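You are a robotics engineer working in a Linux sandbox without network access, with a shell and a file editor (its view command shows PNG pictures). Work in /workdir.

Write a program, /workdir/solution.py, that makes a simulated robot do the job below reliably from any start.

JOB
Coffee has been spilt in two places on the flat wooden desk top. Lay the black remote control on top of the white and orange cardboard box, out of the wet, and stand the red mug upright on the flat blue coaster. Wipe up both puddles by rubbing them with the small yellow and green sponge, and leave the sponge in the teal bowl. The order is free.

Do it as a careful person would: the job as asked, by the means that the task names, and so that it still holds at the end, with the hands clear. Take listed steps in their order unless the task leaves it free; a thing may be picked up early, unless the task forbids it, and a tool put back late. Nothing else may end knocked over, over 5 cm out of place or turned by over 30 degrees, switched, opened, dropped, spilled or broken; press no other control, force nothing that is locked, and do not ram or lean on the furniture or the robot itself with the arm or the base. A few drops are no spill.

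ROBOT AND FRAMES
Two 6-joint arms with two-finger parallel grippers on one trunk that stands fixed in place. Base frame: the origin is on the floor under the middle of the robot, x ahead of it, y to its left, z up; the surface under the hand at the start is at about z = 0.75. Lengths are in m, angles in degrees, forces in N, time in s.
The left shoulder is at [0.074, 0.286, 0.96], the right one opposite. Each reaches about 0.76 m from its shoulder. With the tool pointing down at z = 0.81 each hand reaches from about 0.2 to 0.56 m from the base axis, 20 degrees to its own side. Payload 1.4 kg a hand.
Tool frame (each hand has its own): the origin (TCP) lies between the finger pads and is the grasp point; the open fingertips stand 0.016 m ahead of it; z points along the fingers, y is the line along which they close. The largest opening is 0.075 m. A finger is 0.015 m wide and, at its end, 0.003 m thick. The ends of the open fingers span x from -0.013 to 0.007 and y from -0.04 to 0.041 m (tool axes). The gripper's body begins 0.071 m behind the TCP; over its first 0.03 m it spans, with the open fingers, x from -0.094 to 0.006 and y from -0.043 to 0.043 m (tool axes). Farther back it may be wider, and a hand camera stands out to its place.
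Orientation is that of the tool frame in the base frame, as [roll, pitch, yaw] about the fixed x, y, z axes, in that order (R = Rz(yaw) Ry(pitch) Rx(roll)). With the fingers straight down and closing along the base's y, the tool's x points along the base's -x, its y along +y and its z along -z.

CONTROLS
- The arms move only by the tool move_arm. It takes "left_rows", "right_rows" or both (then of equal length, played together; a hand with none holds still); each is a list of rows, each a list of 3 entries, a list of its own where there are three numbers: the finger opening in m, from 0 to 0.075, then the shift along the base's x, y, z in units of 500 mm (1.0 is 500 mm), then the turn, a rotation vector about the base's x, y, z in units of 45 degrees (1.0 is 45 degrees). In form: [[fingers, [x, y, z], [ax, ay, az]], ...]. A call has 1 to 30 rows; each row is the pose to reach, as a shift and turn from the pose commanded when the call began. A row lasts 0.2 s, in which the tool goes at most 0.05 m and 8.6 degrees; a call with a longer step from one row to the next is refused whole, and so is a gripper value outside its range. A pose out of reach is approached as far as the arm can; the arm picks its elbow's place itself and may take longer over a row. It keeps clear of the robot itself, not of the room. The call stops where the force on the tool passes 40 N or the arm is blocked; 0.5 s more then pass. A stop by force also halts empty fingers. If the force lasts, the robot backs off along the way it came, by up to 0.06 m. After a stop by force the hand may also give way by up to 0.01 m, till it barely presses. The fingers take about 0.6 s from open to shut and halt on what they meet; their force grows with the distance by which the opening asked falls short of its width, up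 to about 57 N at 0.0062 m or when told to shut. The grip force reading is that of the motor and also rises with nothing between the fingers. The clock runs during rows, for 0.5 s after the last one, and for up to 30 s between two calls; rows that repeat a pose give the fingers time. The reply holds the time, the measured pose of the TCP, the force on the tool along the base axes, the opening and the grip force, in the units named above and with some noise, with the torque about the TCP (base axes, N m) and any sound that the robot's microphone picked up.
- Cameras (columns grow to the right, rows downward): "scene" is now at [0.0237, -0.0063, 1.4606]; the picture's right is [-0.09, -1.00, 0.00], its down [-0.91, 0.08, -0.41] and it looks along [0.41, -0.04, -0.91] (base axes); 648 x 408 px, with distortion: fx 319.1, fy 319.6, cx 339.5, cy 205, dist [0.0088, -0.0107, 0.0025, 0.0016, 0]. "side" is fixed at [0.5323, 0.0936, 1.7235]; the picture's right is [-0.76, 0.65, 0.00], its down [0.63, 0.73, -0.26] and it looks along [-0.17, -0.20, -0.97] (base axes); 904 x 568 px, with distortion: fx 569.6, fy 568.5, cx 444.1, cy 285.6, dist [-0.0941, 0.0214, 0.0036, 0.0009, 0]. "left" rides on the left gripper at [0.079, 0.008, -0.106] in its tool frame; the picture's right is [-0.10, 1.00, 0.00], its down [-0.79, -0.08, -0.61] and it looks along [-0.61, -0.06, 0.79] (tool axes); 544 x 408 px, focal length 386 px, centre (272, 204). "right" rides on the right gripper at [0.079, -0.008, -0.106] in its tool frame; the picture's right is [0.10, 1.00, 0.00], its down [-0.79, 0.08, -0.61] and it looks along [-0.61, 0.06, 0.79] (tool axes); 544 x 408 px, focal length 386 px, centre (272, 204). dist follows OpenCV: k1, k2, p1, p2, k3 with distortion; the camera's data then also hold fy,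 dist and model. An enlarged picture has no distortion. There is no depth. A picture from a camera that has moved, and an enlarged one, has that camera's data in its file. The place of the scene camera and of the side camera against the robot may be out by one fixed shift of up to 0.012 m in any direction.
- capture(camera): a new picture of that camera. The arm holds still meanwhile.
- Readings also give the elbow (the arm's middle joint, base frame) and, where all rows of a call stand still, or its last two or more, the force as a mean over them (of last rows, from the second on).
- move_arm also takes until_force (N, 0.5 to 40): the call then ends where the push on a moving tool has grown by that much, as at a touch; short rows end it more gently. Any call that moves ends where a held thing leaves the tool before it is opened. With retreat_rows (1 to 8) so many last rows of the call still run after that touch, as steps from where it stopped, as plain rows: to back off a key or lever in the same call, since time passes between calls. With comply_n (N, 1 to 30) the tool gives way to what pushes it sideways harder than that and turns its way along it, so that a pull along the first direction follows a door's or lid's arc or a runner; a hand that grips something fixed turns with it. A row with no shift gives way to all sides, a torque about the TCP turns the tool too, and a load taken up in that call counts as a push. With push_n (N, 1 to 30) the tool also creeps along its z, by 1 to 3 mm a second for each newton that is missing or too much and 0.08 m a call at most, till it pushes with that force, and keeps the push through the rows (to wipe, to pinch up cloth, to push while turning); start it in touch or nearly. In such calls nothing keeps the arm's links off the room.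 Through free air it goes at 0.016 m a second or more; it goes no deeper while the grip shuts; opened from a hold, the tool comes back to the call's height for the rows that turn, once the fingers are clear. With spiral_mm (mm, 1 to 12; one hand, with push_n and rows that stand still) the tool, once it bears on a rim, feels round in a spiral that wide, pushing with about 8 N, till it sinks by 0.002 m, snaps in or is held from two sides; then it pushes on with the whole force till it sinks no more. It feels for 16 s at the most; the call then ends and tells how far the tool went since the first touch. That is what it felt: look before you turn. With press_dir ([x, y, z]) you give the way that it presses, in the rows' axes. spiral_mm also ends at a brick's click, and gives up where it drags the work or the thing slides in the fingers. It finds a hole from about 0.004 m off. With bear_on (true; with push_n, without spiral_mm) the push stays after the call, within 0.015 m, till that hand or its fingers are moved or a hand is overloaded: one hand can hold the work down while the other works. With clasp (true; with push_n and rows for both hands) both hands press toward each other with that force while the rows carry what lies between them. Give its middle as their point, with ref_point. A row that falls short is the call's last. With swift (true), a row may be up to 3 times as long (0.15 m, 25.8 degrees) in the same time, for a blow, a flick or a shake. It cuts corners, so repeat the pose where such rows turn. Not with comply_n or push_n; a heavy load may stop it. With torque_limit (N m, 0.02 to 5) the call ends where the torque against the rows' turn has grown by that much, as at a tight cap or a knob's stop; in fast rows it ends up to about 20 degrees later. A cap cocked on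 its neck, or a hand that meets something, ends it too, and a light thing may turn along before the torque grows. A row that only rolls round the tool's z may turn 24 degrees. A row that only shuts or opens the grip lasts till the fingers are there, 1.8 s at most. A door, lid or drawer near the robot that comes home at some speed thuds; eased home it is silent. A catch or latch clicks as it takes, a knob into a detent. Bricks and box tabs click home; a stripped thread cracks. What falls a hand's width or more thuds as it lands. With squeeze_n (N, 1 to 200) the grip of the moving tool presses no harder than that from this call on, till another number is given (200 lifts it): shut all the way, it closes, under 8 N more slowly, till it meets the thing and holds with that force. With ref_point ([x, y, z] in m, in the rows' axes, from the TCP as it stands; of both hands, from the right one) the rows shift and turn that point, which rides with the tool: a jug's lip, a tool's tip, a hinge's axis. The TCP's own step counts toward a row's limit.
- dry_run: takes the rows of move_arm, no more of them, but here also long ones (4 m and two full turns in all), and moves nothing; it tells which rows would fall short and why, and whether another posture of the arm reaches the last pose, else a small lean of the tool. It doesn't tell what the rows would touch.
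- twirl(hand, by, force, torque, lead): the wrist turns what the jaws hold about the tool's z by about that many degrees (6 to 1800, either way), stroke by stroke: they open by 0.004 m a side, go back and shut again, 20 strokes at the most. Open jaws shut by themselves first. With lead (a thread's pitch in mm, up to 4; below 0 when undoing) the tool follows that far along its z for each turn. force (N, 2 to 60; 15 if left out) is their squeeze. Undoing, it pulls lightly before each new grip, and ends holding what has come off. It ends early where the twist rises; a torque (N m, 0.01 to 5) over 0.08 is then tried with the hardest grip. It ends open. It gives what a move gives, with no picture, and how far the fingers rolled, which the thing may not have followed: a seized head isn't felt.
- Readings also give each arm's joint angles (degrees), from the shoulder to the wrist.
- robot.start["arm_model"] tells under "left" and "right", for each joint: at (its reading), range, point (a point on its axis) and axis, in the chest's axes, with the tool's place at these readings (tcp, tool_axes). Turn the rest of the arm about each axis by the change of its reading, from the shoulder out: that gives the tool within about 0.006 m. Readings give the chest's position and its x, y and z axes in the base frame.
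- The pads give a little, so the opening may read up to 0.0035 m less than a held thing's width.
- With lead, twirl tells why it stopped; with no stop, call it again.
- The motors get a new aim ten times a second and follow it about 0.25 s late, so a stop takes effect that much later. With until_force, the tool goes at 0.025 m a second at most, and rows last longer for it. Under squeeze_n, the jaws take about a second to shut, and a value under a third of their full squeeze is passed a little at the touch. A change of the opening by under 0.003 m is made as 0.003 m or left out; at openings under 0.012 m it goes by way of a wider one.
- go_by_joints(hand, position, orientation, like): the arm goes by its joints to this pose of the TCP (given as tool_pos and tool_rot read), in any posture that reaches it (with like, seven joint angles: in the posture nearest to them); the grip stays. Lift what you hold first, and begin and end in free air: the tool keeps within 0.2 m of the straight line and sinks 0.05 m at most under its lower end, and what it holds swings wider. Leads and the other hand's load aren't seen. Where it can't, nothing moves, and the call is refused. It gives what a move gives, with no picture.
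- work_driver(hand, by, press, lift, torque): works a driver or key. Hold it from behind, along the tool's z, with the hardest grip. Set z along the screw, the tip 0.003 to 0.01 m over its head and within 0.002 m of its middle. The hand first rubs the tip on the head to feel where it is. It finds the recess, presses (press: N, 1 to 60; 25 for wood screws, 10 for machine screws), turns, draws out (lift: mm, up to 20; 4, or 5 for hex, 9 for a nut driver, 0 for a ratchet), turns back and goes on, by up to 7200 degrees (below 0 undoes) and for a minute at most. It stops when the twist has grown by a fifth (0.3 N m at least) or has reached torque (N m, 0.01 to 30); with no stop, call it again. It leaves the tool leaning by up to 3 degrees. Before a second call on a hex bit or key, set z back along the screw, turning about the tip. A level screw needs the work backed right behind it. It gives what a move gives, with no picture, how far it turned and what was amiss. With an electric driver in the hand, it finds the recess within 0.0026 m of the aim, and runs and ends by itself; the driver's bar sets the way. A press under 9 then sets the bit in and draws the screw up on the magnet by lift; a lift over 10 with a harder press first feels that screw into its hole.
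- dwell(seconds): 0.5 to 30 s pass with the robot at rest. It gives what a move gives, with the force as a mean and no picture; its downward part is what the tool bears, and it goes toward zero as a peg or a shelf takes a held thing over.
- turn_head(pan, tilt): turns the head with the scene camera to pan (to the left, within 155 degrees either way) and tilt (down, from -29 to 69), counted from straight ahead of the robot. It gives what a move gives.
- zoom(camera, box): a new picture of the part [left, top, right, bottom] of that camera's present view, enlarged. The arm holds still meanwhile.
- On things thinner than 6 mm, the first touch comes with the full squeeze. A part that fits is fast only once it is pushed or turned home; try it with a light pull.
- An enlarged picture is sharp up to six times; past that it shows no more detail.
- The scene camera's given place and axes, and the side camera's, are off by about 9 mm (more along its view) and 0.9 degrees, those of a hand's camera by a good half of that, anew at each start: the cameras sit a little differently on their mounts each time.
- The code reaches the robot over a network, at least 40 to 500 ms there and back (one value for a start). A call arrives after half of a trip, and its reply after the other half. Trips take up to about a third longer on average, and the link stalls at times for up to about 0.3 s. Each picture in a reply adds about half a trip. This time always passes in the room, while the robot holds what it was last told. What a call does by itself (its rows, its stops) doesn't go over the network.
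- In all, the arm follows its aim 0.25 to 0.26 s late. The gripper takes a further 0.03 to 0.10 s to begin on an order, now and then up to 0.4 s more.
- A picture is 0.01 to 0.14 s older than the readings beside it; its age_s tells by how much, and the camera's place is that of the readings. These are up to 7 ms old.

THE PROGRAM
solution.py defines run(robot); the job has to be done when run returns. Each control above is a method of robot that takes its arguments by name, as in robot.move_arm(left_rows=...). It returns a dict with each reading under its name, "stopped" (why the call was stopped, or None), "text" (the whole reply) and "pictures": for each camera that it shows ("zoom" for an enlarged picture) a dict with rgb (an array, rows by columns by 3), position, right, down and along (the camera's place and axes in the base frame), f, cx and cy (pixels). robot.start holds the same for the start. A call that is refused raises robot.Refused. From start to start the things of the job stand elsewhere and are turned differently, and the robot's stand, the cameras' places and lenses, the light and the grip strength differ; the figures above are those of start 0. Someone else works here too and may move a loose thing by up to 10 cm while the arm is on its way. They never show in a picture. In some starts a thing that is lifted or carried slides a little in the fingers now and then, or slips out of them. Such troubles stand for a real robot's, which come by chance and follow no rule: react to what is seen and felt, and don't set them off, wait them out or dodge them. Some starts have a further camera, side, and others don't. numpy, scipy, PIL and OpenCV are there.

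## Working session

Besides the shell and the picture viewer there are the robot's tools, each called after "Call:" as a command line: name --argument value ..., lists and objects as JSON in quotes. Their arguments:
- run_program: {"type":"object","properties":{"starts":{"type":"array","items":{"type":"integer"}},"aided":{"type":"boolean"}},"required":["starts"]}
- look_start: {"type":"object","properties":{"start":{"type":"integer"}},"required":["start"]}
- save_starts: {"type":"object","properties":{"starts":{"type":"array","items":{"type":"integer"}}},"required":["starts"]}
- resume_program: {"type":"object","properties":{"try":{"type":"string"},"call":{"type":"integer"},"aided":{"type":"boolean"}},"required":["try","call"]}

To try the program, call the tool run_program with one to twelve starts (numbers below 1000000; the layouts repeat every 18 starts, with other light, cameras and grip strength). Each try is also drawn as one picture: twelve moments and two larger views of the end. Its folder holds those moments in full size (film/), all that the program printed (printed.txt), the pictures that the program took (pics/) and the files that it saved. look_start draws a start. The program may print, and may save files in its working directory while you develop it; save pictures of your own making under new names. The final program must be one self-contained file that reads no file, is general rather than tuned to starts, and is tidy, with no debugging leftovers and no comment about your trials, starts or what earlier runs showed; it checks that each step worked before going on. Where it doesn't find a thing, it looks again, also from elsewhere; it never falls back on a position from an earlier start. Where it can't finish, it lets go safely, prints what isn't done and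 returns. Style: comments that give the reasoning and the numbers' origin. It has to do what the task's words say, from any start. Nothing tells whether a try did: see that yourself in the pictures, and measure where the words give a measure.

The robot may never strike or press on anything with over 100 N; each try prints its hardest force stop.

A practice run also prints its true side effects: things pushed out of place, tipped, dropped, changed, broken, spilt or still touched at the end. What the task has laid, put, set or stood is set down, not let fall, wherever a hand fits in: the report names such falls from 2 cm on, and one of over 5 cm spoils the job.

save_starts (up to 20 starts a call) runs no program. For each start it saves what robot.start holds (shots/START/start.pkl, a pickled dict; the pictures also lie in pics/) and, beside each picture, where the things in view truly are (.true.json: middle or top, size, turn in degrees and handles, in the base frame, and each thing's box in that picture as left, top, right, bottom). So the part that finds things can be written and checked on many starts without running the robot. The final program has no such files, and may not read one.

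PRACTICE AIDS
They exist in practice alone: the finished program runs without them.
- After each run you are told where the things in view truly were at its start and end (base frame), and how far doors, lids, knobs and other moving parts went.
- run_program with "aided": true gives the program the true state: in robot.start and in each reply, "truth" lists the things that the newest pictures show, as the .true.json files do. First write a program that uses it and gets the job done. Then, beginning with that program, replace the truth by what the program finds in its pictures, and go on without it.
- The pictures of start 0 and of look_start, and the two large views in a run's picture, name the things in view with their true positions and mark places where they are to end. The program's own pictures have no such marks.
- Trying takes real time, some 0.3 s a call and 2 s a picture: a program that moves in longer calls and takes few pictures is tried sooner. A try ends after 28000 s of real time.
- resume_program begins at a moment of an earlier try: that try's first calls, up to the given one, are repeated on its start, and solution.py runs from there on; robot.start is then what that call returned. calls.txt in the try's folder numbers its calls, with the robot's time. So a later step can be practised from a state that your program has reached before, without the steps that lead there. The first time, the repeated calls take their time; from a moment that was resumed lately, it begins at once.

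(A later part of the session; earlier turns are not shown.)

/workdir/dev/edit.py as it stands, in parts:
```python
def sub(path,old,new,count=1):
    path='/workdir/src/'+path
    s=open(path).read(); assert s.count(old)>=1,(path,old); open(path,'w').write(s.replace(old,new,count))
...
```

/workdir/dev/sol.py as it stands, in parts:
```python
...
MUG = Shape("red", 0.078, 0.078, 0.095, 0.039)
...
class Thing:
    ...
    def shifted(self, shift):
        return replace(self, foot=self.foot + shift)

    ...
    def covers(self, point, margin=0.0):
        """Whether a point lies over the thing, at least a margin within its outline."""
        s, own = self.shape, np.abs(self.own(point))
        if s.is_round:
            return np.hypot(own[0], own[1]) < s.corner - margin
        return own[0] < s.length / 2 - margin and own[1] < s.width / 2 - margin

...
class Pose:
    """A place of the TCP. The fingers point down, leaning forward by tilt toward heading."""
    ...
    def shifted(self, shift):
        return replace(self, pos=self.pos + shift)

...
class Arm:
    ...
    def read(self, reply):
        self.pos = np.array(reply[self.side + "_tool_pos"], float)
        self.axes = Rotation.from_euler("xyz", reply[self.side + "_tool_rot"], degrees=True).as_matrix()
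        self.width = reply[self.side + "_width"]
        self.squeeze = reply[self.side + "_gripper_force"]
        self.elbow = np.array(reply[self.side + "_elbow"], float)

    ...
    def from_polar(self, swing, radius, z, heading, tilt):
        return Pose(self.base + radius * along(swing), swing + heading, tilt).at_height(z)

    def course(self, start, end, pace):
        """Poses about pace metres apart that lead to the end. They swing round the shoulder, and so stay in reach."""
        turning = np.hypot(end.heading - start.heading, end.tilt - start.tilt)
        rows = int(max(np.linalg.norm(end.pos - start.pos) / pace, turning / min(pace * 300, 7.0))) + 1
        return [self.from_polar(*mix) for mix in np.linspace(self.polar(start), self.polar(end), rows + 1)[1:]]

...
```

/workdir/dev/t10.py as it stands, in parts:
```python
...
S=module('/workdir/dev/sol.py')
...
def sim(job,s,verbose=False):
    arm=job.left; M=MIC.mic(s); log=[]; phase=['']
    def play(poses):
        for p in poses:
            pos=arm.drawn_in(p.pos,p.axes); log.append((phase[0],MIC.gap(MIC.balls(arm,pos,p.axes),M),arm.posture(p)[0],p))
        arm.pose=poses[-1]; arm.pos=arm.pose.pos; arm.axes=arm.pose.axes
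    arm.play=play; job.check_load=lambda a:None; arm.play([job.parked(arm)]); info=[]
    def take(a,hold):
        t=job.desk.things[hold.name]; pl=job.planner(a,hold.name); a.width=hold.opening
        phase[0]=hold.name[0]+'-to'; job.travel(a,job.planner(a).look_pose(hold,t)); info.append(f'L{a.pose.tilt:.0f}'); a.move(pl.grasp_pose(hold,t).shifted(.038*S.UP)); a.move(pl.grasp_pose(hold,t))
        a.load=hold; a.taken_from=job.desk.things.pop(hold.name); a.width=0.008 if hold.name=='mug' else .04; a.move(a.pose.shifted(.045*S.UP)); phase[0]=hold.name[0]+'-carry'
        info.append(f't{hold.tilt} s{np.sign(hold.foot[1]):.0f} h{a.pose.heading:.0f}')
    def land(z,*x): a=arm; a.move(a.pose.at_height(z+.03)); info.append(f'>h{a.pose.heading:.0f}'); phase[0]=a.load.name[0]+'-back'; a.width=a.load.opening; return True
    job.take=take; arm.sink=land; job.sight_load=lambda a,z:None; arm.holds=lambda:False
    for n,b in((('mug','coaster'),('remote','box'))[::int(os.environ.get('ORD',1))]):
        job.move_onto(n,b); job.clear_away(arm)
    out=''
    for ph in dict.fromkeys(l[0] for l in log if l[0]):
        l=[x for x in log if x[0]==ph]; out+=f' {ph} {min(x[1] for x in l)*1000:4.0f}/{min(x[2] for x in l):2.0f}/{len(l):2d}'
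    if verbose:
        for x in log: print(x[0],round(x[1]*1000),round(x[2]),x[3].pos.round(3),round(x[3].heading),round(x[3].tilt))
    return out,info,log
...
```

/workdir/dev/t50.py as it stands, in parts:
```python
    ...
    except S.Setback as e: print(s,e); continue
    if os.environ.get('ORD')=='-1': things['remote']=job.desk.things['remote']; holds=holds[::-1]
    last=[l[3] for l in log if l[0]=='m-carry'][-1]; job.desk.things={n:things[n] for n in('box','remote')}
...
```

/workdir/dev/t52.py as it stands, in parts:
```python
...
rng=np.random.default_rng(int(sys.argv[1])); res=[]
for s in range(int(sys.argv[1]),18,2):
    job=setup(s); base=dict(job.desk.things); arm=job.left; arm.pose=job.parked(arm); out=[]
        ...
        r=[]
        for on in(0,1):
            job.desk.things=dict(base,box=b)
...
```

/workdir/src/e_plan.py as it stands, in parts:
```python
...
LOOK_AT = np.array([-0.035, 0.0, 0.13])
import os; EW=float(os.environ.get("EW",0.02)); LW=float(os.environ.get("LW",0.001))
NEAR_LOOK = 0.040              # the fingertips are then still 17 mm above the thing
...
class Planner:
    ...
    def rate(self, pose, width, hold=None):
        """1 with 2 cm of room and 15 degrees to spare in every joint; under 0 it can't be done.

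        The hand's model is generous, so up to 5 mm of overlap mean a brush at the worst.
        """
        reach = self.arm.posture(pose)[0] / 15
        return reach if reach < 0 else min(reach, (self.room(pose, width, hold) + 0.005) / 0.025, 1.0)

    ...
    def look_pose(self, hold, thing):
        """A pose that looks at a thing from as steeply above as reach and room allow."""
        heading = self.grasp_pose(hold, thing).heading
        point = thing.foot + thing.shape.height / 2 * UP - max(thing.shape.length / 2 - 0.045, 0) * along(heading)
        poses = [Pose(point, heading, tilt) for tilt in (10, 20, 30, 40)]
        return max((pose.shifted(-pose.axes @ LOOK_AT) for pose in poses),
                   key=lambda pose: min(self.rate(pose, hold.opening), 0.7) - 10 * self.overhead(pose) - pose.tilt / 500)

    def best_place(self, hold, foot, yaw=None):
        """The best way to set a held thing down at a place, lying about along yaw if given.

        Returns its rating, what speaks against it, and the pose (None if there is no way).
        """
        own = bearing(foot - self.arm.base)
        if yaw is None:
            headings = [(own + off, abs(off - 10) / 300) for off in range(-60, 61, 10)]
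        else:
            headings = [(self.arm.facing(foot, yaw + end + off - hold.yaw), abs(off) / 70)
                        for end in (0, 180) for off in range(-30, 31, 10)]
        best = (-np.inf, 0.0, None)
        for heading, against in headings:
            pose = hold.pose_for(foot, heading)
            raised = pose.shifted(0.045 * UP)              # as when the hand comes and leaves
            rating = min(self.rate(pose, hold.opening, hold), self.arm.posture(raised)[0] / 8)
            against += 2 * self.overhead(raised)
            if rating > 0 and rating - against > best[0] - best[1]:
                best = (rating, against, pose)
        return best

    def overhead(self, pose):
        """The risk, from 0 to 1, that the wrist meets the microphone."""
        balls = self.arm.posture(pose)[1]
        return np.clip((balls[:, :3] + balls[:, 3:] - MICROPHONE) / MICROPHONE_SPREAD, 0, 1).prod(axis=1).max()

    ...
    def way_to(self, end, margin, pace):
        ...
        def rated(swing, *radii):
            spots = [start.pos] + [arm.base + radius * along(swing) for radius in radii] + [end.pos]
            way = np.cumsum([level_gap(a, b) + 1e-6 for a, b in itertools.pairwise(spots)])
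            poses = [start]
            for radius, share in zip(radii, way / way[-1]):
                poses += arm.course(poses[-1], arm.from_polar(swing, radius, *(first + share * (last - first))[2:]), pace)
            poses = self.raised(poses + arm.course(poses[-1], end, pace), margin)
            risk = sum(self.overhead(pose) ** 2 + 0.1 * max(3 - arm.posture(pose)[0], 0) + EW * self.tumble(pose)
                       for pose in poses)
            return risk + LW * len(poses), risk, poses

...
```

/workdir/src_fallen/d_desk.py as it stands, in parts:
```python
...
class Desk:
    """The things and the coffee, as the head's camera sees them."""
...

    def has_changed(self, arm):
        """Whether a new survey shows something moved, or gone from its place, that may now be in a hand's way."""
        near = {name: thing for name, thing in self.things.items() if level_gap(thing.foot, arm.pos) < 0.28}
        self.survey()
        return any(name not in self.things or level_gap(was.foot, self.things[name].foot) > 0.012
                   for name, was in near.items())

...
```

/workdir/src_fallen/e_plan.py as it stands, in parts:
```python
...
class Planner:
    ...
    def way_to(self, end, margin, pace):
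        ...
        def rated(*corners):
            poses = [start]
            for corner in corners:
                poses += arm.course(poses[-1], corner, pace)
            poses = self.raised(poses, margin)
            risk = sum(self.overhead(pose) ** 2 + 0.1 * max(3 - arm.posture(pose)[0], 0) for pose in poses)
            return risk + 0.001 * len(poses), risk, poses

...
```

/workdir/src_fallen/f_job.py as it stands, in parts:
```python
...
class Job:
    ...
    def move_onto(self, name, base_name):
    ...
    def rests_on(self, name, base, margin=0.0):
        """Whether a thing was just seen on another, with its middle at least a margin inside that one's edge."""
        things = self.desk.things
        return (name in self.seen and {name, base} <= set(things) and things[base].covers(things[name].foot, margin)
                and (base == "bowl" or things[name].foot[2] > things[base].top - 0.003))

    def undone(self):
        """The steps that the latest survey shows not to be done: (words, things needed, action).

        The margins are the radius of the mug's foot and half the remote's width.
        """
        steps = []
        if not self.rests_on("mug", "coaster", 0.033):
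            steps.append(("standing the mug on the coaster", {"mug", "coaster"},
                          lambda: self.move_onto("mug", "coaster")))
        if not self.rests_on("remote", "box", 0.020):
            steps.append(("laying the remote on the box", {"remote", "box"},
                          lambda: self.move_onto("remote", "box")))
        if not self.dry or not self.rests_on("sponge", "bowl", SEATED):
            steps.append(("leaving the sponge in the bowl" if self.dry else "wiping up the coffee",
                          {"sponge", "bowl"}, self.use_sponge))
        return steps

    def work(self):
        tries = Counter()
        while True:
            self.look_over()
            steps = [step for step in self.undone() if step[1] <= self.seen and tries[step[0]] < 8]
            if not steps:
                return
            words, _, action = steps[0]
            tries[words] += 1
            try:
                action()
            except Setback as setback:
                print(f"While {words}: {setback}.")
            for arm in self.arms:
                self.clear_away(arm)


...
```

```bash
cd /workdir; python3 - <<'E'
import sys; sys.path.insert(0,'dev')
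from edit import *
sub('e_plan.py','against += 2 * self.overhead(raised)','against += (OW if hold.shape is MUG else 2) * self.overhead(raised)')
sub('e_plan.py','import os;','import os; OW=float(os.environ.get("OW",2));')
s=open('dev/t52.py').read()
s=s.replace("for on in(0,1):","for on,S.OW in((1,2),(1,6)):").replace(":.0f}')",":.0f}:{pl.overhead(pose.shifted(.045*S.UP)):.2f}')").replace("range(int(sys.argv[1]),18,2)","[(0,2,6,14),(1,13,15,7)][int(sys.argv[1])]")
open('dev/t52.py','w').write(s)
E
bash dev/build.sh; cd dev; (timeout 550 python3 t52.py 0 > /tmp/o0.txt &  timeout 550 python3 t52.py 1 > /tmp/o1.txt; wait); cat /tmp/o0.txt /tmp/o1.txt | sort -n
```

```text
0 56:1.0:74:0.03/56:0.9:79:0.00 56:1.0:6:0.19/50:0.8:69:0.05 56:0.9:74:0.03/56:0.9:79:0.00 56:1.0:74:0.03/56:0.9:79:0.00 50:0.9:69:0.05/50:1.0:86:0.02 50:1.0:5:0.17/50:0.8:69:0.05 56:0.9:79:0.00/56:0.9:79:0.00 56:1.0:6:0.19/50:0.8:69:0.05
1 50:0.8:67:0.06/50:0.8:76:0.05 56:1.0:76:0.03/56:1.0:76:0.03 56:1.0:74:0.03/56:1.0:74:0.03 50:0.8:67:0.06/50:0.8:76:0.05 56:1.0:74:0.03/56:1.0:74:0.03 56:0.9:21:0.15/50:0.8:76:0.05 56:1.0:74:0.03/56:1.0:74:0.03 50:0.8:67:0.06/50:0.8:76:0.05
2 56:1.0:79:0.11/56:1.0:77:0.07 56:0.9:79:0.11/56:1.0:77:0.07 50:0.8:51:0.16/50:0.8:65:0.11 56:1.0:79:0.11/56:1.0:77:0.07 56:1.0:30:0.21/56:1.0:77:0.07 56:1.0:67:0.09/56:1.0:67:0.09 50:1.0:51:0.16/56:1.0:77:0.07 56:1.0:15:0.31/50:0.8:65:0.11
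6 50:0.9:46:0.08/50:0.8:56:0.06 50:1.0:66:0.06/56:1.0:75:0.01 50:0.8:56:0.06/56:0.9:76:0.00 50:1.0:30:0.16/50:0.8:56:0.06 50:0.8:56:0.06/50:0.8:56:0.06 50:1.0:66:0.06/56:1.0:75:0.01 50:1.0:30:0.16/50:0.8:56:0.06 50:0.8:56:0.06/50:0.8:56:0.06
7 56:1.0:22:0.18/56:0.9:70:0.07 50:0.8:48:0.08/56:0.9:72:0.06 56:0.9:67:0.04/56:1.0:67:0.04 56:1.0:67:0.04/56:1.0:67:0.04 50:0.9:48:0.08/56:0.9:71:0.03 56:1.0:23:0.16/50:0.8:37:0.10 50:1.0:48:0.08/56:1.0:71:0.03 50:1.0:48:0.08/56:1.0:71:0.03
13 56:1.0:59:0.15/56:1.0:74:0.13 50:0.8:48:0.23/56:0.5:116:0.05 56:1.0:59:0.15/56:0.8:109:0.07 56:1.0:39:0.20/56:0.5:116:0.05 56:1.0:20:0.25/56:0.5:116:0.05 56:1.0:39:0.20/56:0.8:109:0.07 56:1.0:39:0.20/56:0.8:109:0.07 56:0.8:20:0.25/56:0.5:116:0.05
14 50:1.0:68:0.01/50:1.0:65:0.00 50:0.8:44:0.03/50:0.8:44:0.03 50:0.8:44:0.03/50:0.8:44:0.03 50:1.0:65:0.00/50:1.0:65:0.00 50:0.8:44:0.03/50:0.8:44:0.03 50:1.0:65:0.00/50:1.0:65:0.00 42:1.0:23:0.07/50:1.0:65:0.00 50:0.8:44:0.03/50:0.8:44:0.03
15 50:0.8:28:0.28/56:0.6:79:0.11 56:0.9:72:0.17/56:1.0:79:0.12 50:0.8:28:0.28/56:0.4:79:0.11 50:0.9:41:0.27/56:0.6:79:0.11 50:0.8:28:0.28/56:0.4:79:0.11 56:0.8:72:0.17/56:1.0:79:0.12 50:0.8:28:0.28/50:0.8:58:0.20 56:1.0:58:0.17/56:1.0:79:0.12
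```

```bash
cd /workdir; python3 - <<'E'
import sys; sys.path.insert(0,'dev')
from edit import *
sub('e_plan.py','against += (OW if hold.shape is MUG else 2) * self.overhead(raised)','against += 4 * self.overhead(raised)')
sub('e_plan.py','import os; OW=float(os.environ.get("OW",2)); EW=float(os.environ.get("EW",0.02)); LW=float(os.environ.get("LW",0.001))\n','')
sub('e_plan.py','EW * self.tumble','0.02 * self.tumble')
sub('e_plan.py','LW * len','0.001 * len')
sub('f_job.py','''        if not self.rests_on("remote", "box", 0.020):
            steps.append(("laying the remote on the box", {"remote", "box"},
                          lambda: self.move_onto("remote", "box")))
''','''        if not self.rests_on("remote", "box", 0.020):
            steps.append(("laying the remote on the box", {"remote", "box"},
                          lambda: self.move_onto("remote", "box")))
        # The mug goes first and so makes room for the hand, unless it has to go round the box, where the remote lies.
        if self.desk.stands_between("box", "mug", "coaster"):
            steps.reverse()
''')
sub('f_job.py','''            words, _, action = steps[0]
''','''            # A step that keeps failing lets the next go ahead, which may clear its way.
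            words, _, action = min(steps, key=lambda step: tries[step[0]] // 3)
''')
sub('d_desk.py','''    def has_changed(''','''    def stands_between(self, name, start, end):
        things = self.things
        return {name, start, end} <= set(things) and any(
            things[name].covers(point, -0.02) for point in np.linspace(things[start].foot, things[end].foot, 12))

    def has_changed(''')
s=open('dev/t10.py').read()
s=s.replace("[::int(os.environ.get('ORD',1))]","[::job.order]").replace("    job.take=take;","    job.order=-1 if S.Desk.stands_between(job.desk,'box','mug','coaster') else 1\n    job.take=take;")
open('dev/t10.py','w').write(s)
s=open('dev/t50.py').read()
s=s.replace("os.environ.get('ORD')=='-1'","job.order==-1")
open('dev/t50.py','w').write(s)
E
bash dev/build.sh; cd dev; timeout 570 python3 t50.py
```

```text
0 37 1.4 zmax 0.851  r-to  152/ 8/29 r-carry  110/12/16 r-back  110/ 6/25 m-to  116/ 8/29 m-carry   75/17/37 m-back   81/ 8/28 L20 t35 s0 h-0 >h70 L10 t50 s-1 h-83 >h31 room 20 4s
1 28 1.6 zmax 0.827  r-to   96/ 8/28 r-carry   35/21/17 r-back   27/ 8/29 m-to  117/ 7/26 m-carry   81/13/28 m-back   89/ 8/26 L10 t25 s0 h2 >h-71 L10 t56 s-1 h-55 >h42 room 18 4s
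2 33 1.3 zmax 0.831  r-to  134/ 8/28 r-carry   71/26/19 r-back   65/ 8/29 m-to  124/ 8/23 m-carry   56/21/33 m-back   70/ 5/32 L10 t40 s0 h0 >h-83 L10 t50 s-1 h-16 >h39 room 20 5s
3 33 1.3 zmax 0.836  r-to  133/ 8/25 r-carry  147/16/18 r-back  135/ 8/25 m-to  149/ 8/25 m-carry  100/21/33 m-back  108/ 5/28 L10 t25 s0 h0 >h76 L10 t50 s-1 h-56 >h35 room 20 4s
4 12 1.2 zmax 0.807  m-to  121/ 8/28 m-carry   77/26/12 m-back   81/ 8/29 r-to  152/ 8/30 r-carry  145/13/19 r-back  155/ 8/20 L20 t56 s-1 h30 >h8 L20 t40 s0 h7 >h21 room 62 3s
5 29 1.6 zmax 0.829  r-to  133/ 8/26 r-carry  124/27/15 r-back  126/ 8/25 m-to  149/ 8/24 m-carry   96/19/29 m-back  100/ 8/26 L10 t40 s0 h-0 >h60 L10 t56 s-1 h-40 >h36 room 36 4s
6 22 4.7 zmax 0.857  r-to  142/ 8/30 r-carry  129/14/14 r-back  130/ 8/25 m-to  133/ 8/25 m-carry   44/15/22 m-back   78/ 8/27 L20 t40 s0 h2 >h60 L10 t50 s-1 h-60 >h34 room 20 4s
7 35 1.7 zmax 0.854  r-to   96/ 8/28 r-carry   53/19/21 r-back   42/ 8/30 m-to   73/ 8/26 m-carry   76/11/35 m-back   56/ 8/26 L10 t25 s0 h7 >h-90 L10 t56 s1 h37 >h40 room 20 5s
8 22 1.1 zmax 0.807  m-to  111/ 8/28 m-carry   51/24/22 m-back   64/ 8/31 r-to  152/ 8/29 r-carry  159/15/19 r-back  170/ 8/20 L10 t56 s-1 h36 >h24 L20 t35 s0 h-0 >h5 room 48 4s
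9 16 1.0 zmax 0.807  m-to  171/ 8/22 m-carry   78/15/16 m-back   80/ 8/38 r-to  166/ 8/27 r-carry  148/29/19 r-back  154/ 8/20 L20 t56 s-1 h-33 >h19 L10 t40 s0 h-0 >h18 room 84 4s
10 31 1.6 zmax 0.847  r-to  134/ 8/26 r-carry  127/29/15 r-back  131/ 8/23 m-to  145/ 8/24 m-carry   83/19/31 m-back   89/ 8/31 L10 t40 s0 h0 >h64 L10 t56 s-1 h-43 >h42 room 19 4s
11 12 1.2 zmax 0.807  m-to   60/ 8/27 m-carry   91/28/12 m-back   91/ 8/25 r-to   97/ 8/27 r-carry  106/12/20 r-back  135/ 8/19 L10 t56 s-1 h16 >h46 L20 t35 s0 h3 >h27 room 77 3s
12 28 1.6 zmax 0.838  r-to  134/ 8/27 r-carry  104/13/17 r-back  113/ 7/27 m-to  116/ 8/23 m-carry   76/20/28 m-back   79/ 5/29 L10 t25 s0 h0 >h76 L10 t50 s-1 h-41 >h23 room 20 5s
13 28 1.6 zmax 0.849  r-to  189/ 8/27 r-carry   84/18/16 r-back   76/ 8/30 m-to  163/ 8/27 m-carry   89/ 6/28 m-back   96/ 8/31 L20 t30 s0 h0 >h-60 L10 t56 s-1 h40 >h34 room 6 5s
14 34 1.3 zmax 0.844  r-to   98/ 8/29 r-carry   39/14/18 r-back   39/ 8/23 m-to   89/ 8/32 m-carry   59/25/34 m-back   68/ 8/25 L10 t25 s0 h1 >h79 L10 t50 s-1 h-103 >h43 room 26 4s
15 35 1.4 zmax 0.851  r-to  189/ 8/27 r-carry  147/13/16 r-back  156/ 7/27 m-to  163/ 8/27 m-carry   82/ 8/35 m-back   85/ 8/34 L20 t35 s0 h0 >h71 L10 t56 s1 h37 >h19 room 19 5s
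16 20 1.4 zmax 0.831  m-to  150/ 8/24 m-carry   76/15/20 m-back   83/ 8/39 r-to  166/ 8/27 r-carry  153/28/16 r-back  149/ 8/20 L20 t56 s1 h3 >h3 L10 t40 s0 h-0 >h41 room 64 5s
17 17 1.0 zmax 0.828  m-to  105/ 8/25 m-carry   88/14/17 m-back   87/ 8/31 r-to  152/ 8/29 r-carry  135/15/17 r-back  118/ 8/21 L10 t56 s-1 h-50 >h17 L20 t35 s0 h-0 >h32 room 93 3s
mean 1.5505555555555555
```

View /workdir/a.png

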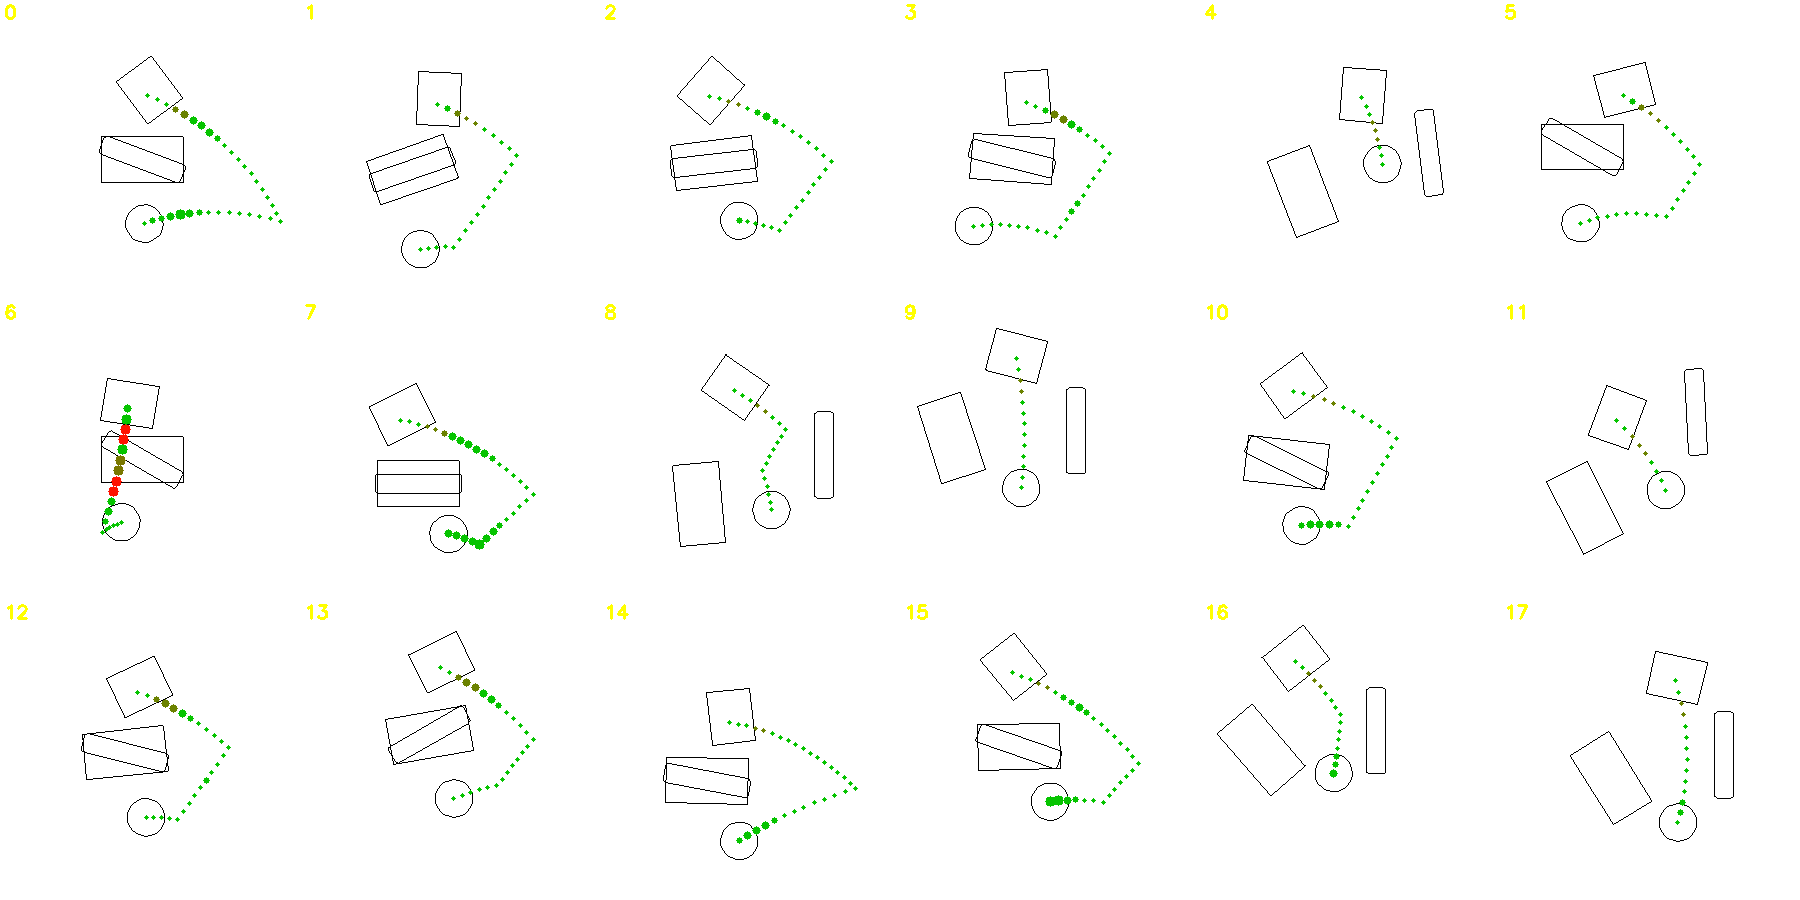

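```bash
cd /workdir; python3 - <<'E'
import sys; sys.path.insert(0,'dev')
from edit import *
sub('e_plan.py','against += 4 * self.overhead(raised)','against += 3 * self.overhead(raised)')
sub('e_plan.py','abs(off) / 70)','(off / 38) ** 2)')
E
bash dev/build.sh; cd dev; timeout 570 python3 t50.py | cut -c1-200; cd ..; awk 'length>120 {print FILENAME": "FNR": "length}' src/*.py
```

```text
0 37 1.4 zmax 0.851  r-to  152/ 8/29 r-carry  110/12/16 r-back  110/ 6/25 m-to  116/ 8/29 m-carry   43/23/37 m-back   55/ 5/29 L20 t35 s0 h-0 >h70 L10 t50 s-1 h-83 >h11 room 20 4s
1 29 1.2 zmax 0.828  r-to   96/ 8/28 r-carry   35/21/17 r-back   27/ 8/29 m-to  117/ 8/25 m-carry   70/15/29 m-back   75/ 5/28 L10 t25 s0 h2 >h-71 L10 t50 s-1 h-55 >h22 room 20 4s
2 33 1.3 zmax 0.831  r-to  134/ 8/28 r-carry   62/15/19 r-back   54/ 8/34 m-to  124/ 8/23 m-carry   56/21/33 m-back   70/ 5/32 L10 t25 s0 h0 >h-83 L10 t50 s-1 h-16 >h39 room 20 5s
3 33 1.3 zmax 0.836  r-to  133/ 8/25 r-carry  161/13/18 r-back  139/ 8/25 m-to  149/ 8/25 m-carry  100/21/33 m-back  108/ 5/28 L10 t30 s0 h0 >h76 L10 t50 s-1 h-56 >h35 room 20 4s
4 12 1.2 zmax 0.807  m-to  121/ 8/28 m-carry   77/26/12 m-back   81/ 8/29 r-to  152/ 8/30 r-carry  145/13/19 r-back  155/ 8/20 L20 t56 s-1 h30 >h8 L20 t40 s0 h7 >h21 room 62 3s
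5 26 1.2 zmax 0.833  r-to  133/ 8/26 r-carry  107/14/18 r-back  115/ 8/29 m-to  149/ 8/24 m-carry   94/19/26 m-back  100/ 8/26 L10 t40 s0 h-0 >h80 L10 t56 s-1 h-40 >h36 room 33 5s
6 21 4.7 zmax 0.857  r-to  142/ 8/30 r-carry   64/14/18 r-back   60/ 8/30 m-to  133/ 8/25 m-carry   54/16/21 m-back   78/ 8/27 L20 t40 s0 h2 >h-80 L10 t50 s-1 h-60 >h34 room 21 5s
7 35 1.7 zmax 0.854  r-to   96/ 8/28 r-carry   53/19/21 r-back   42/ 8/30 m-to   73/ 8/26 m-carry   76/11/35 m-back   56/ 8/26 L10 t25 s0 h7 >h-90 L10 t56 s1 h37 >h40 room 20 5s
8 22 1.1 zmax 0.807  m-to  111/ 8/28 m-carry   51/24/22 m-back   64/ 8/31 r-to  152/ 8/29 r-carry  159/15/19 r-back  170/ 8/20 L10 t56 s-1 h36 >h24 L20 t35 s0 h-0 >h5 room 48 4s
9 16 1.0 zmax 0.807  m-to  171/ 8/22 m-carry   78/15/16 m-back   80/ 8/38 r-to  166/ 8/27 r-carry  132/27/20 r-back  136/ 8/20 L20 t56 s-1 h-33 >h19 L10 t40 s0 h-0 >h18 room 84 5s
10 30 1.6 zmax 0.833  r-to  134/ 8/26 r-carry  136/20/17 r-back  141/ 8/24 m-to  145/ 8/24 m-carry   89/18/30 m-back   94/ 8/28 L10 t40 s0 h0 >h74 L10 t56 s-1 h-43 >h52 room 20 5s
11 12 1.2 zmax 0.807  m-to   60/ 8/27 m-carry   91/28/12 m-back   91/ 8/25 r-to   97/ 8/27 r-carry  106/12/20 r-back  135/ 8/19 L10 t56 s-1 h16 >h46 L20 t35 s0 h3 >h27 room 77 3s
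12 28 1.6 zmax 0.838  r-to  134/ 8/27 r-carry  104/13/17 r-back  113/ 7/27 m-to  116/ 8/23 m-carry   76/20/28 m-back   79/ 5/29 L10 t25 s0 h0 >h76 L10 t50 s-1 h-41 >h23 room 20 5s
13 33 1.6 zmax 0.807  r-to  189/ 8/27 r-carry   80/21/17 r-back   70/ 8/30 m-to  163/ 8/27 m-carry   27/11/33 m-back   35/ 6/42 L20 t35 s0 h0 >h-70 L10 t56 s-1 h40 >h-16 room 18 6s
14 34 1.3 zmax 0.844  r-to   98/ 8/29 r-carry   39/14/18 r-back   39/ 8/23 m-to   89/ 8/32 m-carry   59/25/34 m-back   68/ 8/25 L10 t25 s0 h1 >h79 L10 t50 s-1 h-103 >h43 room 26 3s
15 35 1.4 zmax 0.851  r-to  189/ 8/28 r-carry  139/13/16 r-back  145/ 8/26 m-to  163/ 8/27 m-carry   82/ 8/35 m-back   85/ 8/34 L20 t40 s0 h0 >h71 L10 t56 s1 h37 >h19 room 19 6s
16 18 1.0 zmax 0.833  m-to  161/ 8/27 m-carry   66/15/18 m-back   78/ 8/37 r-to  166/ 8/27 r-carry  153/28/16 r-back  149/ 8/20 L10 t56 s-1 h53 >h33 L10 t40 s0 h-0 >h41 room 63 5s
17 17 1.0 zmax 0.828  m-to  105/ 8/25 m-carry   88/14/17 m-back   87/ 8/31 r-to  152/ 8/29 r-carry  135/15/17 r-back  118/ 8/21 L10 t56 s-1 h-50 >h17 L20 t35 s0 h-0 >h32 room 93 3s
mean 1.4944444444444445
src/e_plan.py: 82: 121
src/e_plan.py: 158: 122
```

```bash
cd /workdir; python3 - <<'E'
import sys; sys.path.insert(0,'dev')
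from edit import *
sub('e_plan.py','''        poses = [Pose(point, heading, tilt) for tilt in (10, 20, 30, 40)]
        return max((pose.shifted(-pose.axes @ LOOK_AT) for pose in poses),
                   key=lambda pose: min(self.rate(pose, hold.opening), 0.7) - 10 * self.overhead(pose) - pose.tilt / 500)
''','''        poses = [Pose(point, heading, tilt) for tilt in (10, 20, 30, 40)]
        return max((pose.shifted(-pose.axes @ LOOK_AT) for pose in poses), key=lambda pose:
                   min(self.rate(pose, hold.opening), 0.7) - 10 * self.overhead(pose) - pose.tilt / 500)
''')
sub('e_plan.py','''                poses += arm.course(poses[-1], arm.from_polar(swing, radius, *(first + share * (last - first))[2:]), pace)
''','''                via = arm.from_polar(swing, radius, *(first + share * (last - first))[2:])
                poses += arm.course(poses[-1], via, pace)
''')
E
awk 'length>120 {print FILENAME": "FNR": "length}' src/*.py; bash dev/mk.sh
```

```text
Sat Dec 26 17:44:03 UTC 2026
```

Call:
run_program --starts '[522,523,524,525,527,528,529,532,534,535,536,537]' --aided true

```text
start 522: the program ran to its end; ended at 252 s after 202 calls; force stops 0; side effects: none; picture: runs/028_start522/film.png
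truly, at the start (base frame, m): remote control middle [0.49, -0.05, 0.76], turned -90.0 degrees; thermal box middle [0.48, 0.12, 0.783], turned -90.0 degrees; mug middle [0.349, 0.097, 0.8], turned -83.0 degrees; printed coaster middle [0.625, 0.105, 0.76], turned 37.0 degrees; sponge middle [0.354, -0.278, 0.766]; food bowl middle [0.508, -0.328, 0.771], turned -167.0 degrees; remote control dimmer key middle [0.485, -0.059, 0.771], slid to -0.0 (shut 0.0, open 0.002); remote control brighter key middle [0.51, -0.041, 0.771], slid to -0.0 (shut 0.0, open 0.002); remote control input key middle [0.535, -0.059, 0.771], slid to -0.0 (shut 0.0, open 0.002); remote control power key middle [0.558, -0.041, 0.771], slid to -0.0 (shut 0.0, open 0.002); black keyboard mute key middle [0.45, 0.322, 0.774], slid to -0.0 (shut 0.0, open 0.004); black keyboard number pad enter key middle [0.469, 0.322, 0.774], slid to -0.0 (shut 0.0, open 0.004); black keyboard number pad dot key middle [0.45, 0.341, 0.774], slid to -0.0 (shut 0.0, open 0.004); lower boom arm middle [0.65, -0.456, 1.029], turned to -0.0 degrees (shut -25.0, open 20.0); black keyboard calc key middle [0.488, 0.323, 0.774], slid to -0.0 (shut 0.0, open 0.004); black keyboard number pad three key middle [0.469, 0.341, 0.774], slid to -0.0 (shut 0.0, open 0.004)
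truly, at the end (base frame, m): remote control middle [0.484, 0.135, 0.823], turned -168.0 degrees; thermal box middle [0.48, 0.12, 0.783], turned -90.0 degrees; mug middle [0.641, 0.116, 0.814], turned 33.0 degrees; printed coaster middle [0.625, 0.105, 0.76], turned 37.0 degrees; sponge middle [0.509, -0.327, 0.775]; food bowl middle [0.508, -0.328, 0.771], turned -167.0 degrees; gamepad right stick middle [0.352, 0.448, 0.799], turned to -0.0 degrees (shut -20.0, open 20.0); gamepad left stick middle [0.343, 0.491, 0.799], turned to -0.0 degrees (shut -20.0, open 20.0); gamepad two key middle [0.375, 0.424, 0.79], slid to -0.0 (shut 0.0, open 0.002); gamepad pause key middle [0.374, 0.475, 0.791], slid to -0.0 (shut 0.0, open 0.002); gamepad one key middle [0.38, 0.439, 0.79], slid to -0.0 (shut 0.0, open 0.002); gamepad middle [0.341, 0.469, 0.773], turned -78.0 degrees; gamepad cross key middle [0.36, 0.518, 0.791], slid to -0.0 (shut 0.0, open 0.002); black keyboard right ctrl key middle [0.447, 0.436, 0.774], slid to -0.0 (shut 0.0, open 0.004); black keyboard fn key middle [0.447, 0.455, 0.774], slid to -0.0 (shut 0.0, open 0.004); black keyboard left key middle [0.448, 0.417, 0.774], slid to -0.0 (shut 0.0, open 0.004)
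truly, parts that move: remote control dimmer key slides from 0 (shut) to 2 (open) mm: -0 at the start, -0 to -0 on the way, -0 at the end; remote control brighter key slides from 0 (shut) to 2 (open) mm: -0 at the start, -0 to -0 on the way, -0 at the end; remote control input key slides from 0 (shut) to 2 (open) mm: -0 at the start, -0 to -0 on the way, -0 at the end; remote control power key slides from 0 (shut) to 2 (open) mm: -0 at the start, -0 to -0 on the way, -0 at the end; black keyboard mute key slides from 0 (shut) to 4 (open) mm: -0 at the start, -0 to -0 on the way, -0 at the end; black keyboard number pad enter key slides from 0 (shut) to 4 (open) mm: -0 at the start, -0 to -0 on the way, -0 at the end; black keyboard number pad dot key slides from 0 (shut) to 4 (open) mm: -0 at the start, -0 to -0 on the way, -0 at the end; lower boom arm turns from -25 (shut) to 20 (open) degrees: -0 at the start, -0 to -0 on the way, -0 at the end
  STOP 151.0 stopped in row 2 (right hand): the held thing left the tool; the comma
All is done.

start 523: the program ran to its end; ended at 224 s after 183 calls; force stops 0; side effects: none; picture: runs/028_start523/film.png
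truly, at the start (base frame, m): remote control middle [0.44, -0.015, 0.76], turned -88.0 degrees; thermal box middle [0.459, 0.183, 0.783], turned -71.0 degrees; mug middle [0.312, 0.164, 0.8], turned -5.0 degrees; printed coaster middle [0.606, 0.127, 0.76], turned -2.0 degrees; sponge middle [0.287, -0.198, 0.766]; food bowl middle [0.503, -0.259, 0.771], turned -8.0 degrees; remote control dimmer key middle [0.435, -0.024, 0.771], slid to -0.0 (shut 0.0, open 0.002); remote control brighter key middle [0.46, -0.005, 0.771], slid to -0.0 (shut 0.0, open 0.002); remote control input key middle [0.485, -0.022, 0.771], slid to -0.0 (shut 0.0, open 0.002); remote control power key middle [0.508, -0.003, 0.771], slid to -0.0 (shut 0.0, open 0.002); black keyboard mute key middle [0.4, 0.372, 0.774], slid to -0.0 (shut 0.0, open 0.004); black keyboard number pad enter key middle [0.419, 0.372, 0.774], slid to -0.0 (shut 0.0, open 0.004); black keyboard number pad dot key middle [0.4, 0.391, 0.774], slid to -0.0 (shut 0.0, open 0.004); black keyboard calc key middle [0.438, 0.373, 0.774], slid to -0.0 (shut 0.0, open 0.004); upper boom arm middle [0.598, -0.118, 1.251], turned to -0.0 degrees (shut -20.0, open 45.0); black keyboard number pad three key middle [0.419, 0.391, 0.774], slid to -0.0 (shut 0.0, open 0.004)
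truly, at the end (base frame, m): remote control middle [0.456, 0.184, 0.823], turned -162.0 degrees; thermal box middle [0.459, 0.183, 0.783], turned -71.0 degrees; mug middle [0.601, 0.143, 0.814], turned 97.0 degrees; printed coaster middle [0.606, 0.127, 0.76], turned -2.0 degrees; sponge middle [0.502, -0.257, 0.778]; food bowl middle [0.503, -0.259, 0.771], turned -8.0 degrees; gamepad right stick middle [0.302, 0.498, 0.799], turned to -0.0 degrees (shut -20.0, open 20.0); gamepad left stick middle [0.293, 0.541, 0.799], turned to -0.0 degrees (shut -20.0, open 20.0); gamepad pause key middle [0.324, 0.525, 0.791], slid to -0.0 (shut 0.0, open 0.002); gamepad middle [0.291, 0.519, 0.773], turned -78.0 degrees; gamepad cross key middle [0.31, 0.568, 0.791], slid to -0.0 (shut 0.0, open 0.002); black keyboard right key middle [0.399, 0.429, 0.774], slid to -0.0 (shut 0.0, open 0.004); black keyboard down key middle [0.398, 0.448, 0.774], slid to -0.0 (shut 0.0, open 0.004); black keyboard number pad zero key middle [0.399, 0.41, 0.774], slid to -0.0 (shut 0.0, open 0.004); black keyboard left key middle [0.398, 0.467, 0.774], slid to -0.0 (shut 0.0, open 0.004); black keyboard number pad dot key middle [0.4, 0.391, 0.774], slid to -0.0 (shut 0.0, open 0.004)
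truly, parts that move: remote control dimmer key slides from 0 (shut) to 2 (open) mm: -0 at the start, -0 to -0 on the way, -0 at the end; remote control brighter key slides from 0 (shut) to 2 (open) mm: -0 at the start, -0 to -0 on the way, -0 at the end; remote control input key slides from 0 (shut) to 2 (open) mm: -0 at the start, -0 to -0 on the way, -0 at the end; remote control power key slides from 0 (shut) to 2 (open) mm: -0 at the start, -0 to -0 on the way, -0 at the end; black keyboard mute key slides from 0 (shut) to 4 (open) mm: -0 at the start, -0 to -0 on the way, -0 at the end; black keyboard number pad enter key slides from 0 (shut) to 4 (open) mm: -0 at the start, -0 to -0 on the way, -0 at the end; black keyboard number pad dot key slides from 0 (shut) to 4 (open) mm: -0 at the start, -0 to -0 on the way, -0 at the end; black keyboard calc key slides from 0 (shut) to 4 (open) mm: -0 at the start, -0 to -0 on the way, -0 at the end
All is done.

start 524: the program ran to its end; ended at 319 s after 198 calls; force stops 0; side effects: none; picture: runs/028_start524/film.png
truly, at the start (base frame, m): remote control middle [0.49, 0.0, 0.76], turned -90.0 degrees; thermal box middle [0.472, 0.179, 0.783], turned -83.0 degrees; mug middle [0.334, 0.122, 0.8], turned -166.0 degrees; printed coaster middle [0.624, 0.186, 0.76], turned -41.0 degrees; sponge middle [0.318, -0.17, 0.766]; food bowl middle [0.461, -0.339, 0.771], turned -92.0 degrees; remote control dimmer key middle [0.485, -0.009, 0.771], slid to -0.0 (shut 0.0, open 0.002); remote control brighter key middle [0.51, 0.009, 0.771], slid to -0.0 (shut 0.0, open 0.002); remote control input key middle [0.535, -0.009, 0.771], slid to -0.0 (shut 0.0, open 0.002); remote control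 power key middle [0.558, 0.009, 0.771], slid to -0.0 (shut 0.0, open 0.002); black keyboard mute key middle [0.45, 0.372, 0.774], slid to -0.0 (shut 0.0, open 0.004); leather wallet middle [0.663, -0.087, 0.757]; black keyboard number pad enter key middle [0.469, 0.372, 0.774], slid to -0.0 (shut 0.0, open 0.004); black keyboard number pad dot key middle [0.45, 0.391, 0.774], slid to -0.0 (shut 0.0, open 0.004); upper boom arm middle [0.648, -0.118, 1.251], turned to -0.0 degrees (shut -20.0, open 45.0); black keyboard calc key middle [0.488, 0.373, 0.774], slid to -0.0 (shut 0.0, open 0.004)
truly, at the end (base frame, m): remote control middle [0.484, 0.193, 0.823], turned -163.0 degrees; thermal box middle [0.472, 0.179, 0.783], turned -83.0 degrees; mug middle [0.614, 0.178, 0.814], turned -162.0 degrees; printed coaster middle [0.624, 0.186, 0.76], turned -41.0 degrees; sponge middle [0.461, -0.337, 0.778]; food bowl middle [0.461, -0.339, 0.771], turned -92.0 degrees; gamepad right stick middle [0.352, 0.498, 0.799], turned to -0.0 degrees (shut -20.0, open 20.0); gamepad left stick middle [0.343, 0.541, 0.799], turned to -0.0 degrees (shut -20.0, open 20.0); gamepad two key middle [0.375, 0.474, 0.79], slid to -0.0 (shut 0.0, open 0.002); gamepad one key middle [0.38, 0.489, 0.79], slid to -0.0 (shut 0.0, open 0.002); gamepad pause key middle [0.374, 0.525, 0.791], slid to -0.0 (shut 0.0, open 0.002); gamepad middle [0.341, 0.519, 0.773], turned -78.0 degrees; gamepad cross key middle [0.36, 0.568, 0.791], slid to -0.0 (shut 0.0, open 0.002); black keyboard down key middle [0.448, 0.448, 0.774], slid to -0.0 (shut 0.0, open 0.004); black keyboard right key middle [0.449, 0.429, 0.774], slid to -0.0 (shut 0.0, open 0.004); black keyboard left key middle [0.448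, 0.467, 0.774], slid to -0.0 (shut 0.0, open 0.004)
truly, parts that move: remote control dimmer key slides from 0 (shut) to 2 (open) mm: -0 at the start, -0 to -0 on the way, -0 at the end; remote control brighter key slides from 0 (shut) to 2 (open) mm: -0 at the start, -0 to -0 on the way, -0 at the end; remote control input key slides from 0 (shut) to 2 (open) mm: -0 at the start, -0 to -0 on the way, -0 at the end; remote control power key slides from 0 (shut) to 2 (open) mm: -0 at the start, -0 to -0 on the way, -0 at the end; black keyboard mute key slides from 0 (shut) to 4 (open) mm: -0 at the start, -0 to -0 on the way, -0 at the end; black keyboard number pad enter key slides from 0 (shut) to 4 (open) mm: -0 at the start, -0 to -0 on the way, -0 at the end; black keyboard number pad dot key slides from 0 (shut) to 4 (open) mm: -0 at the start, -0 to -0 on the way, -0 at the end; upper boom arm turns from -20 (shut) to 45 (open) degrees: -0 at the start, -0 to -0 on the way, -0 at the end
All is done.

start 525: the program ran to its end; ended at 371 s after 206 calls; force stops 0; side effects: none; picture: runs/028_start525/film.png
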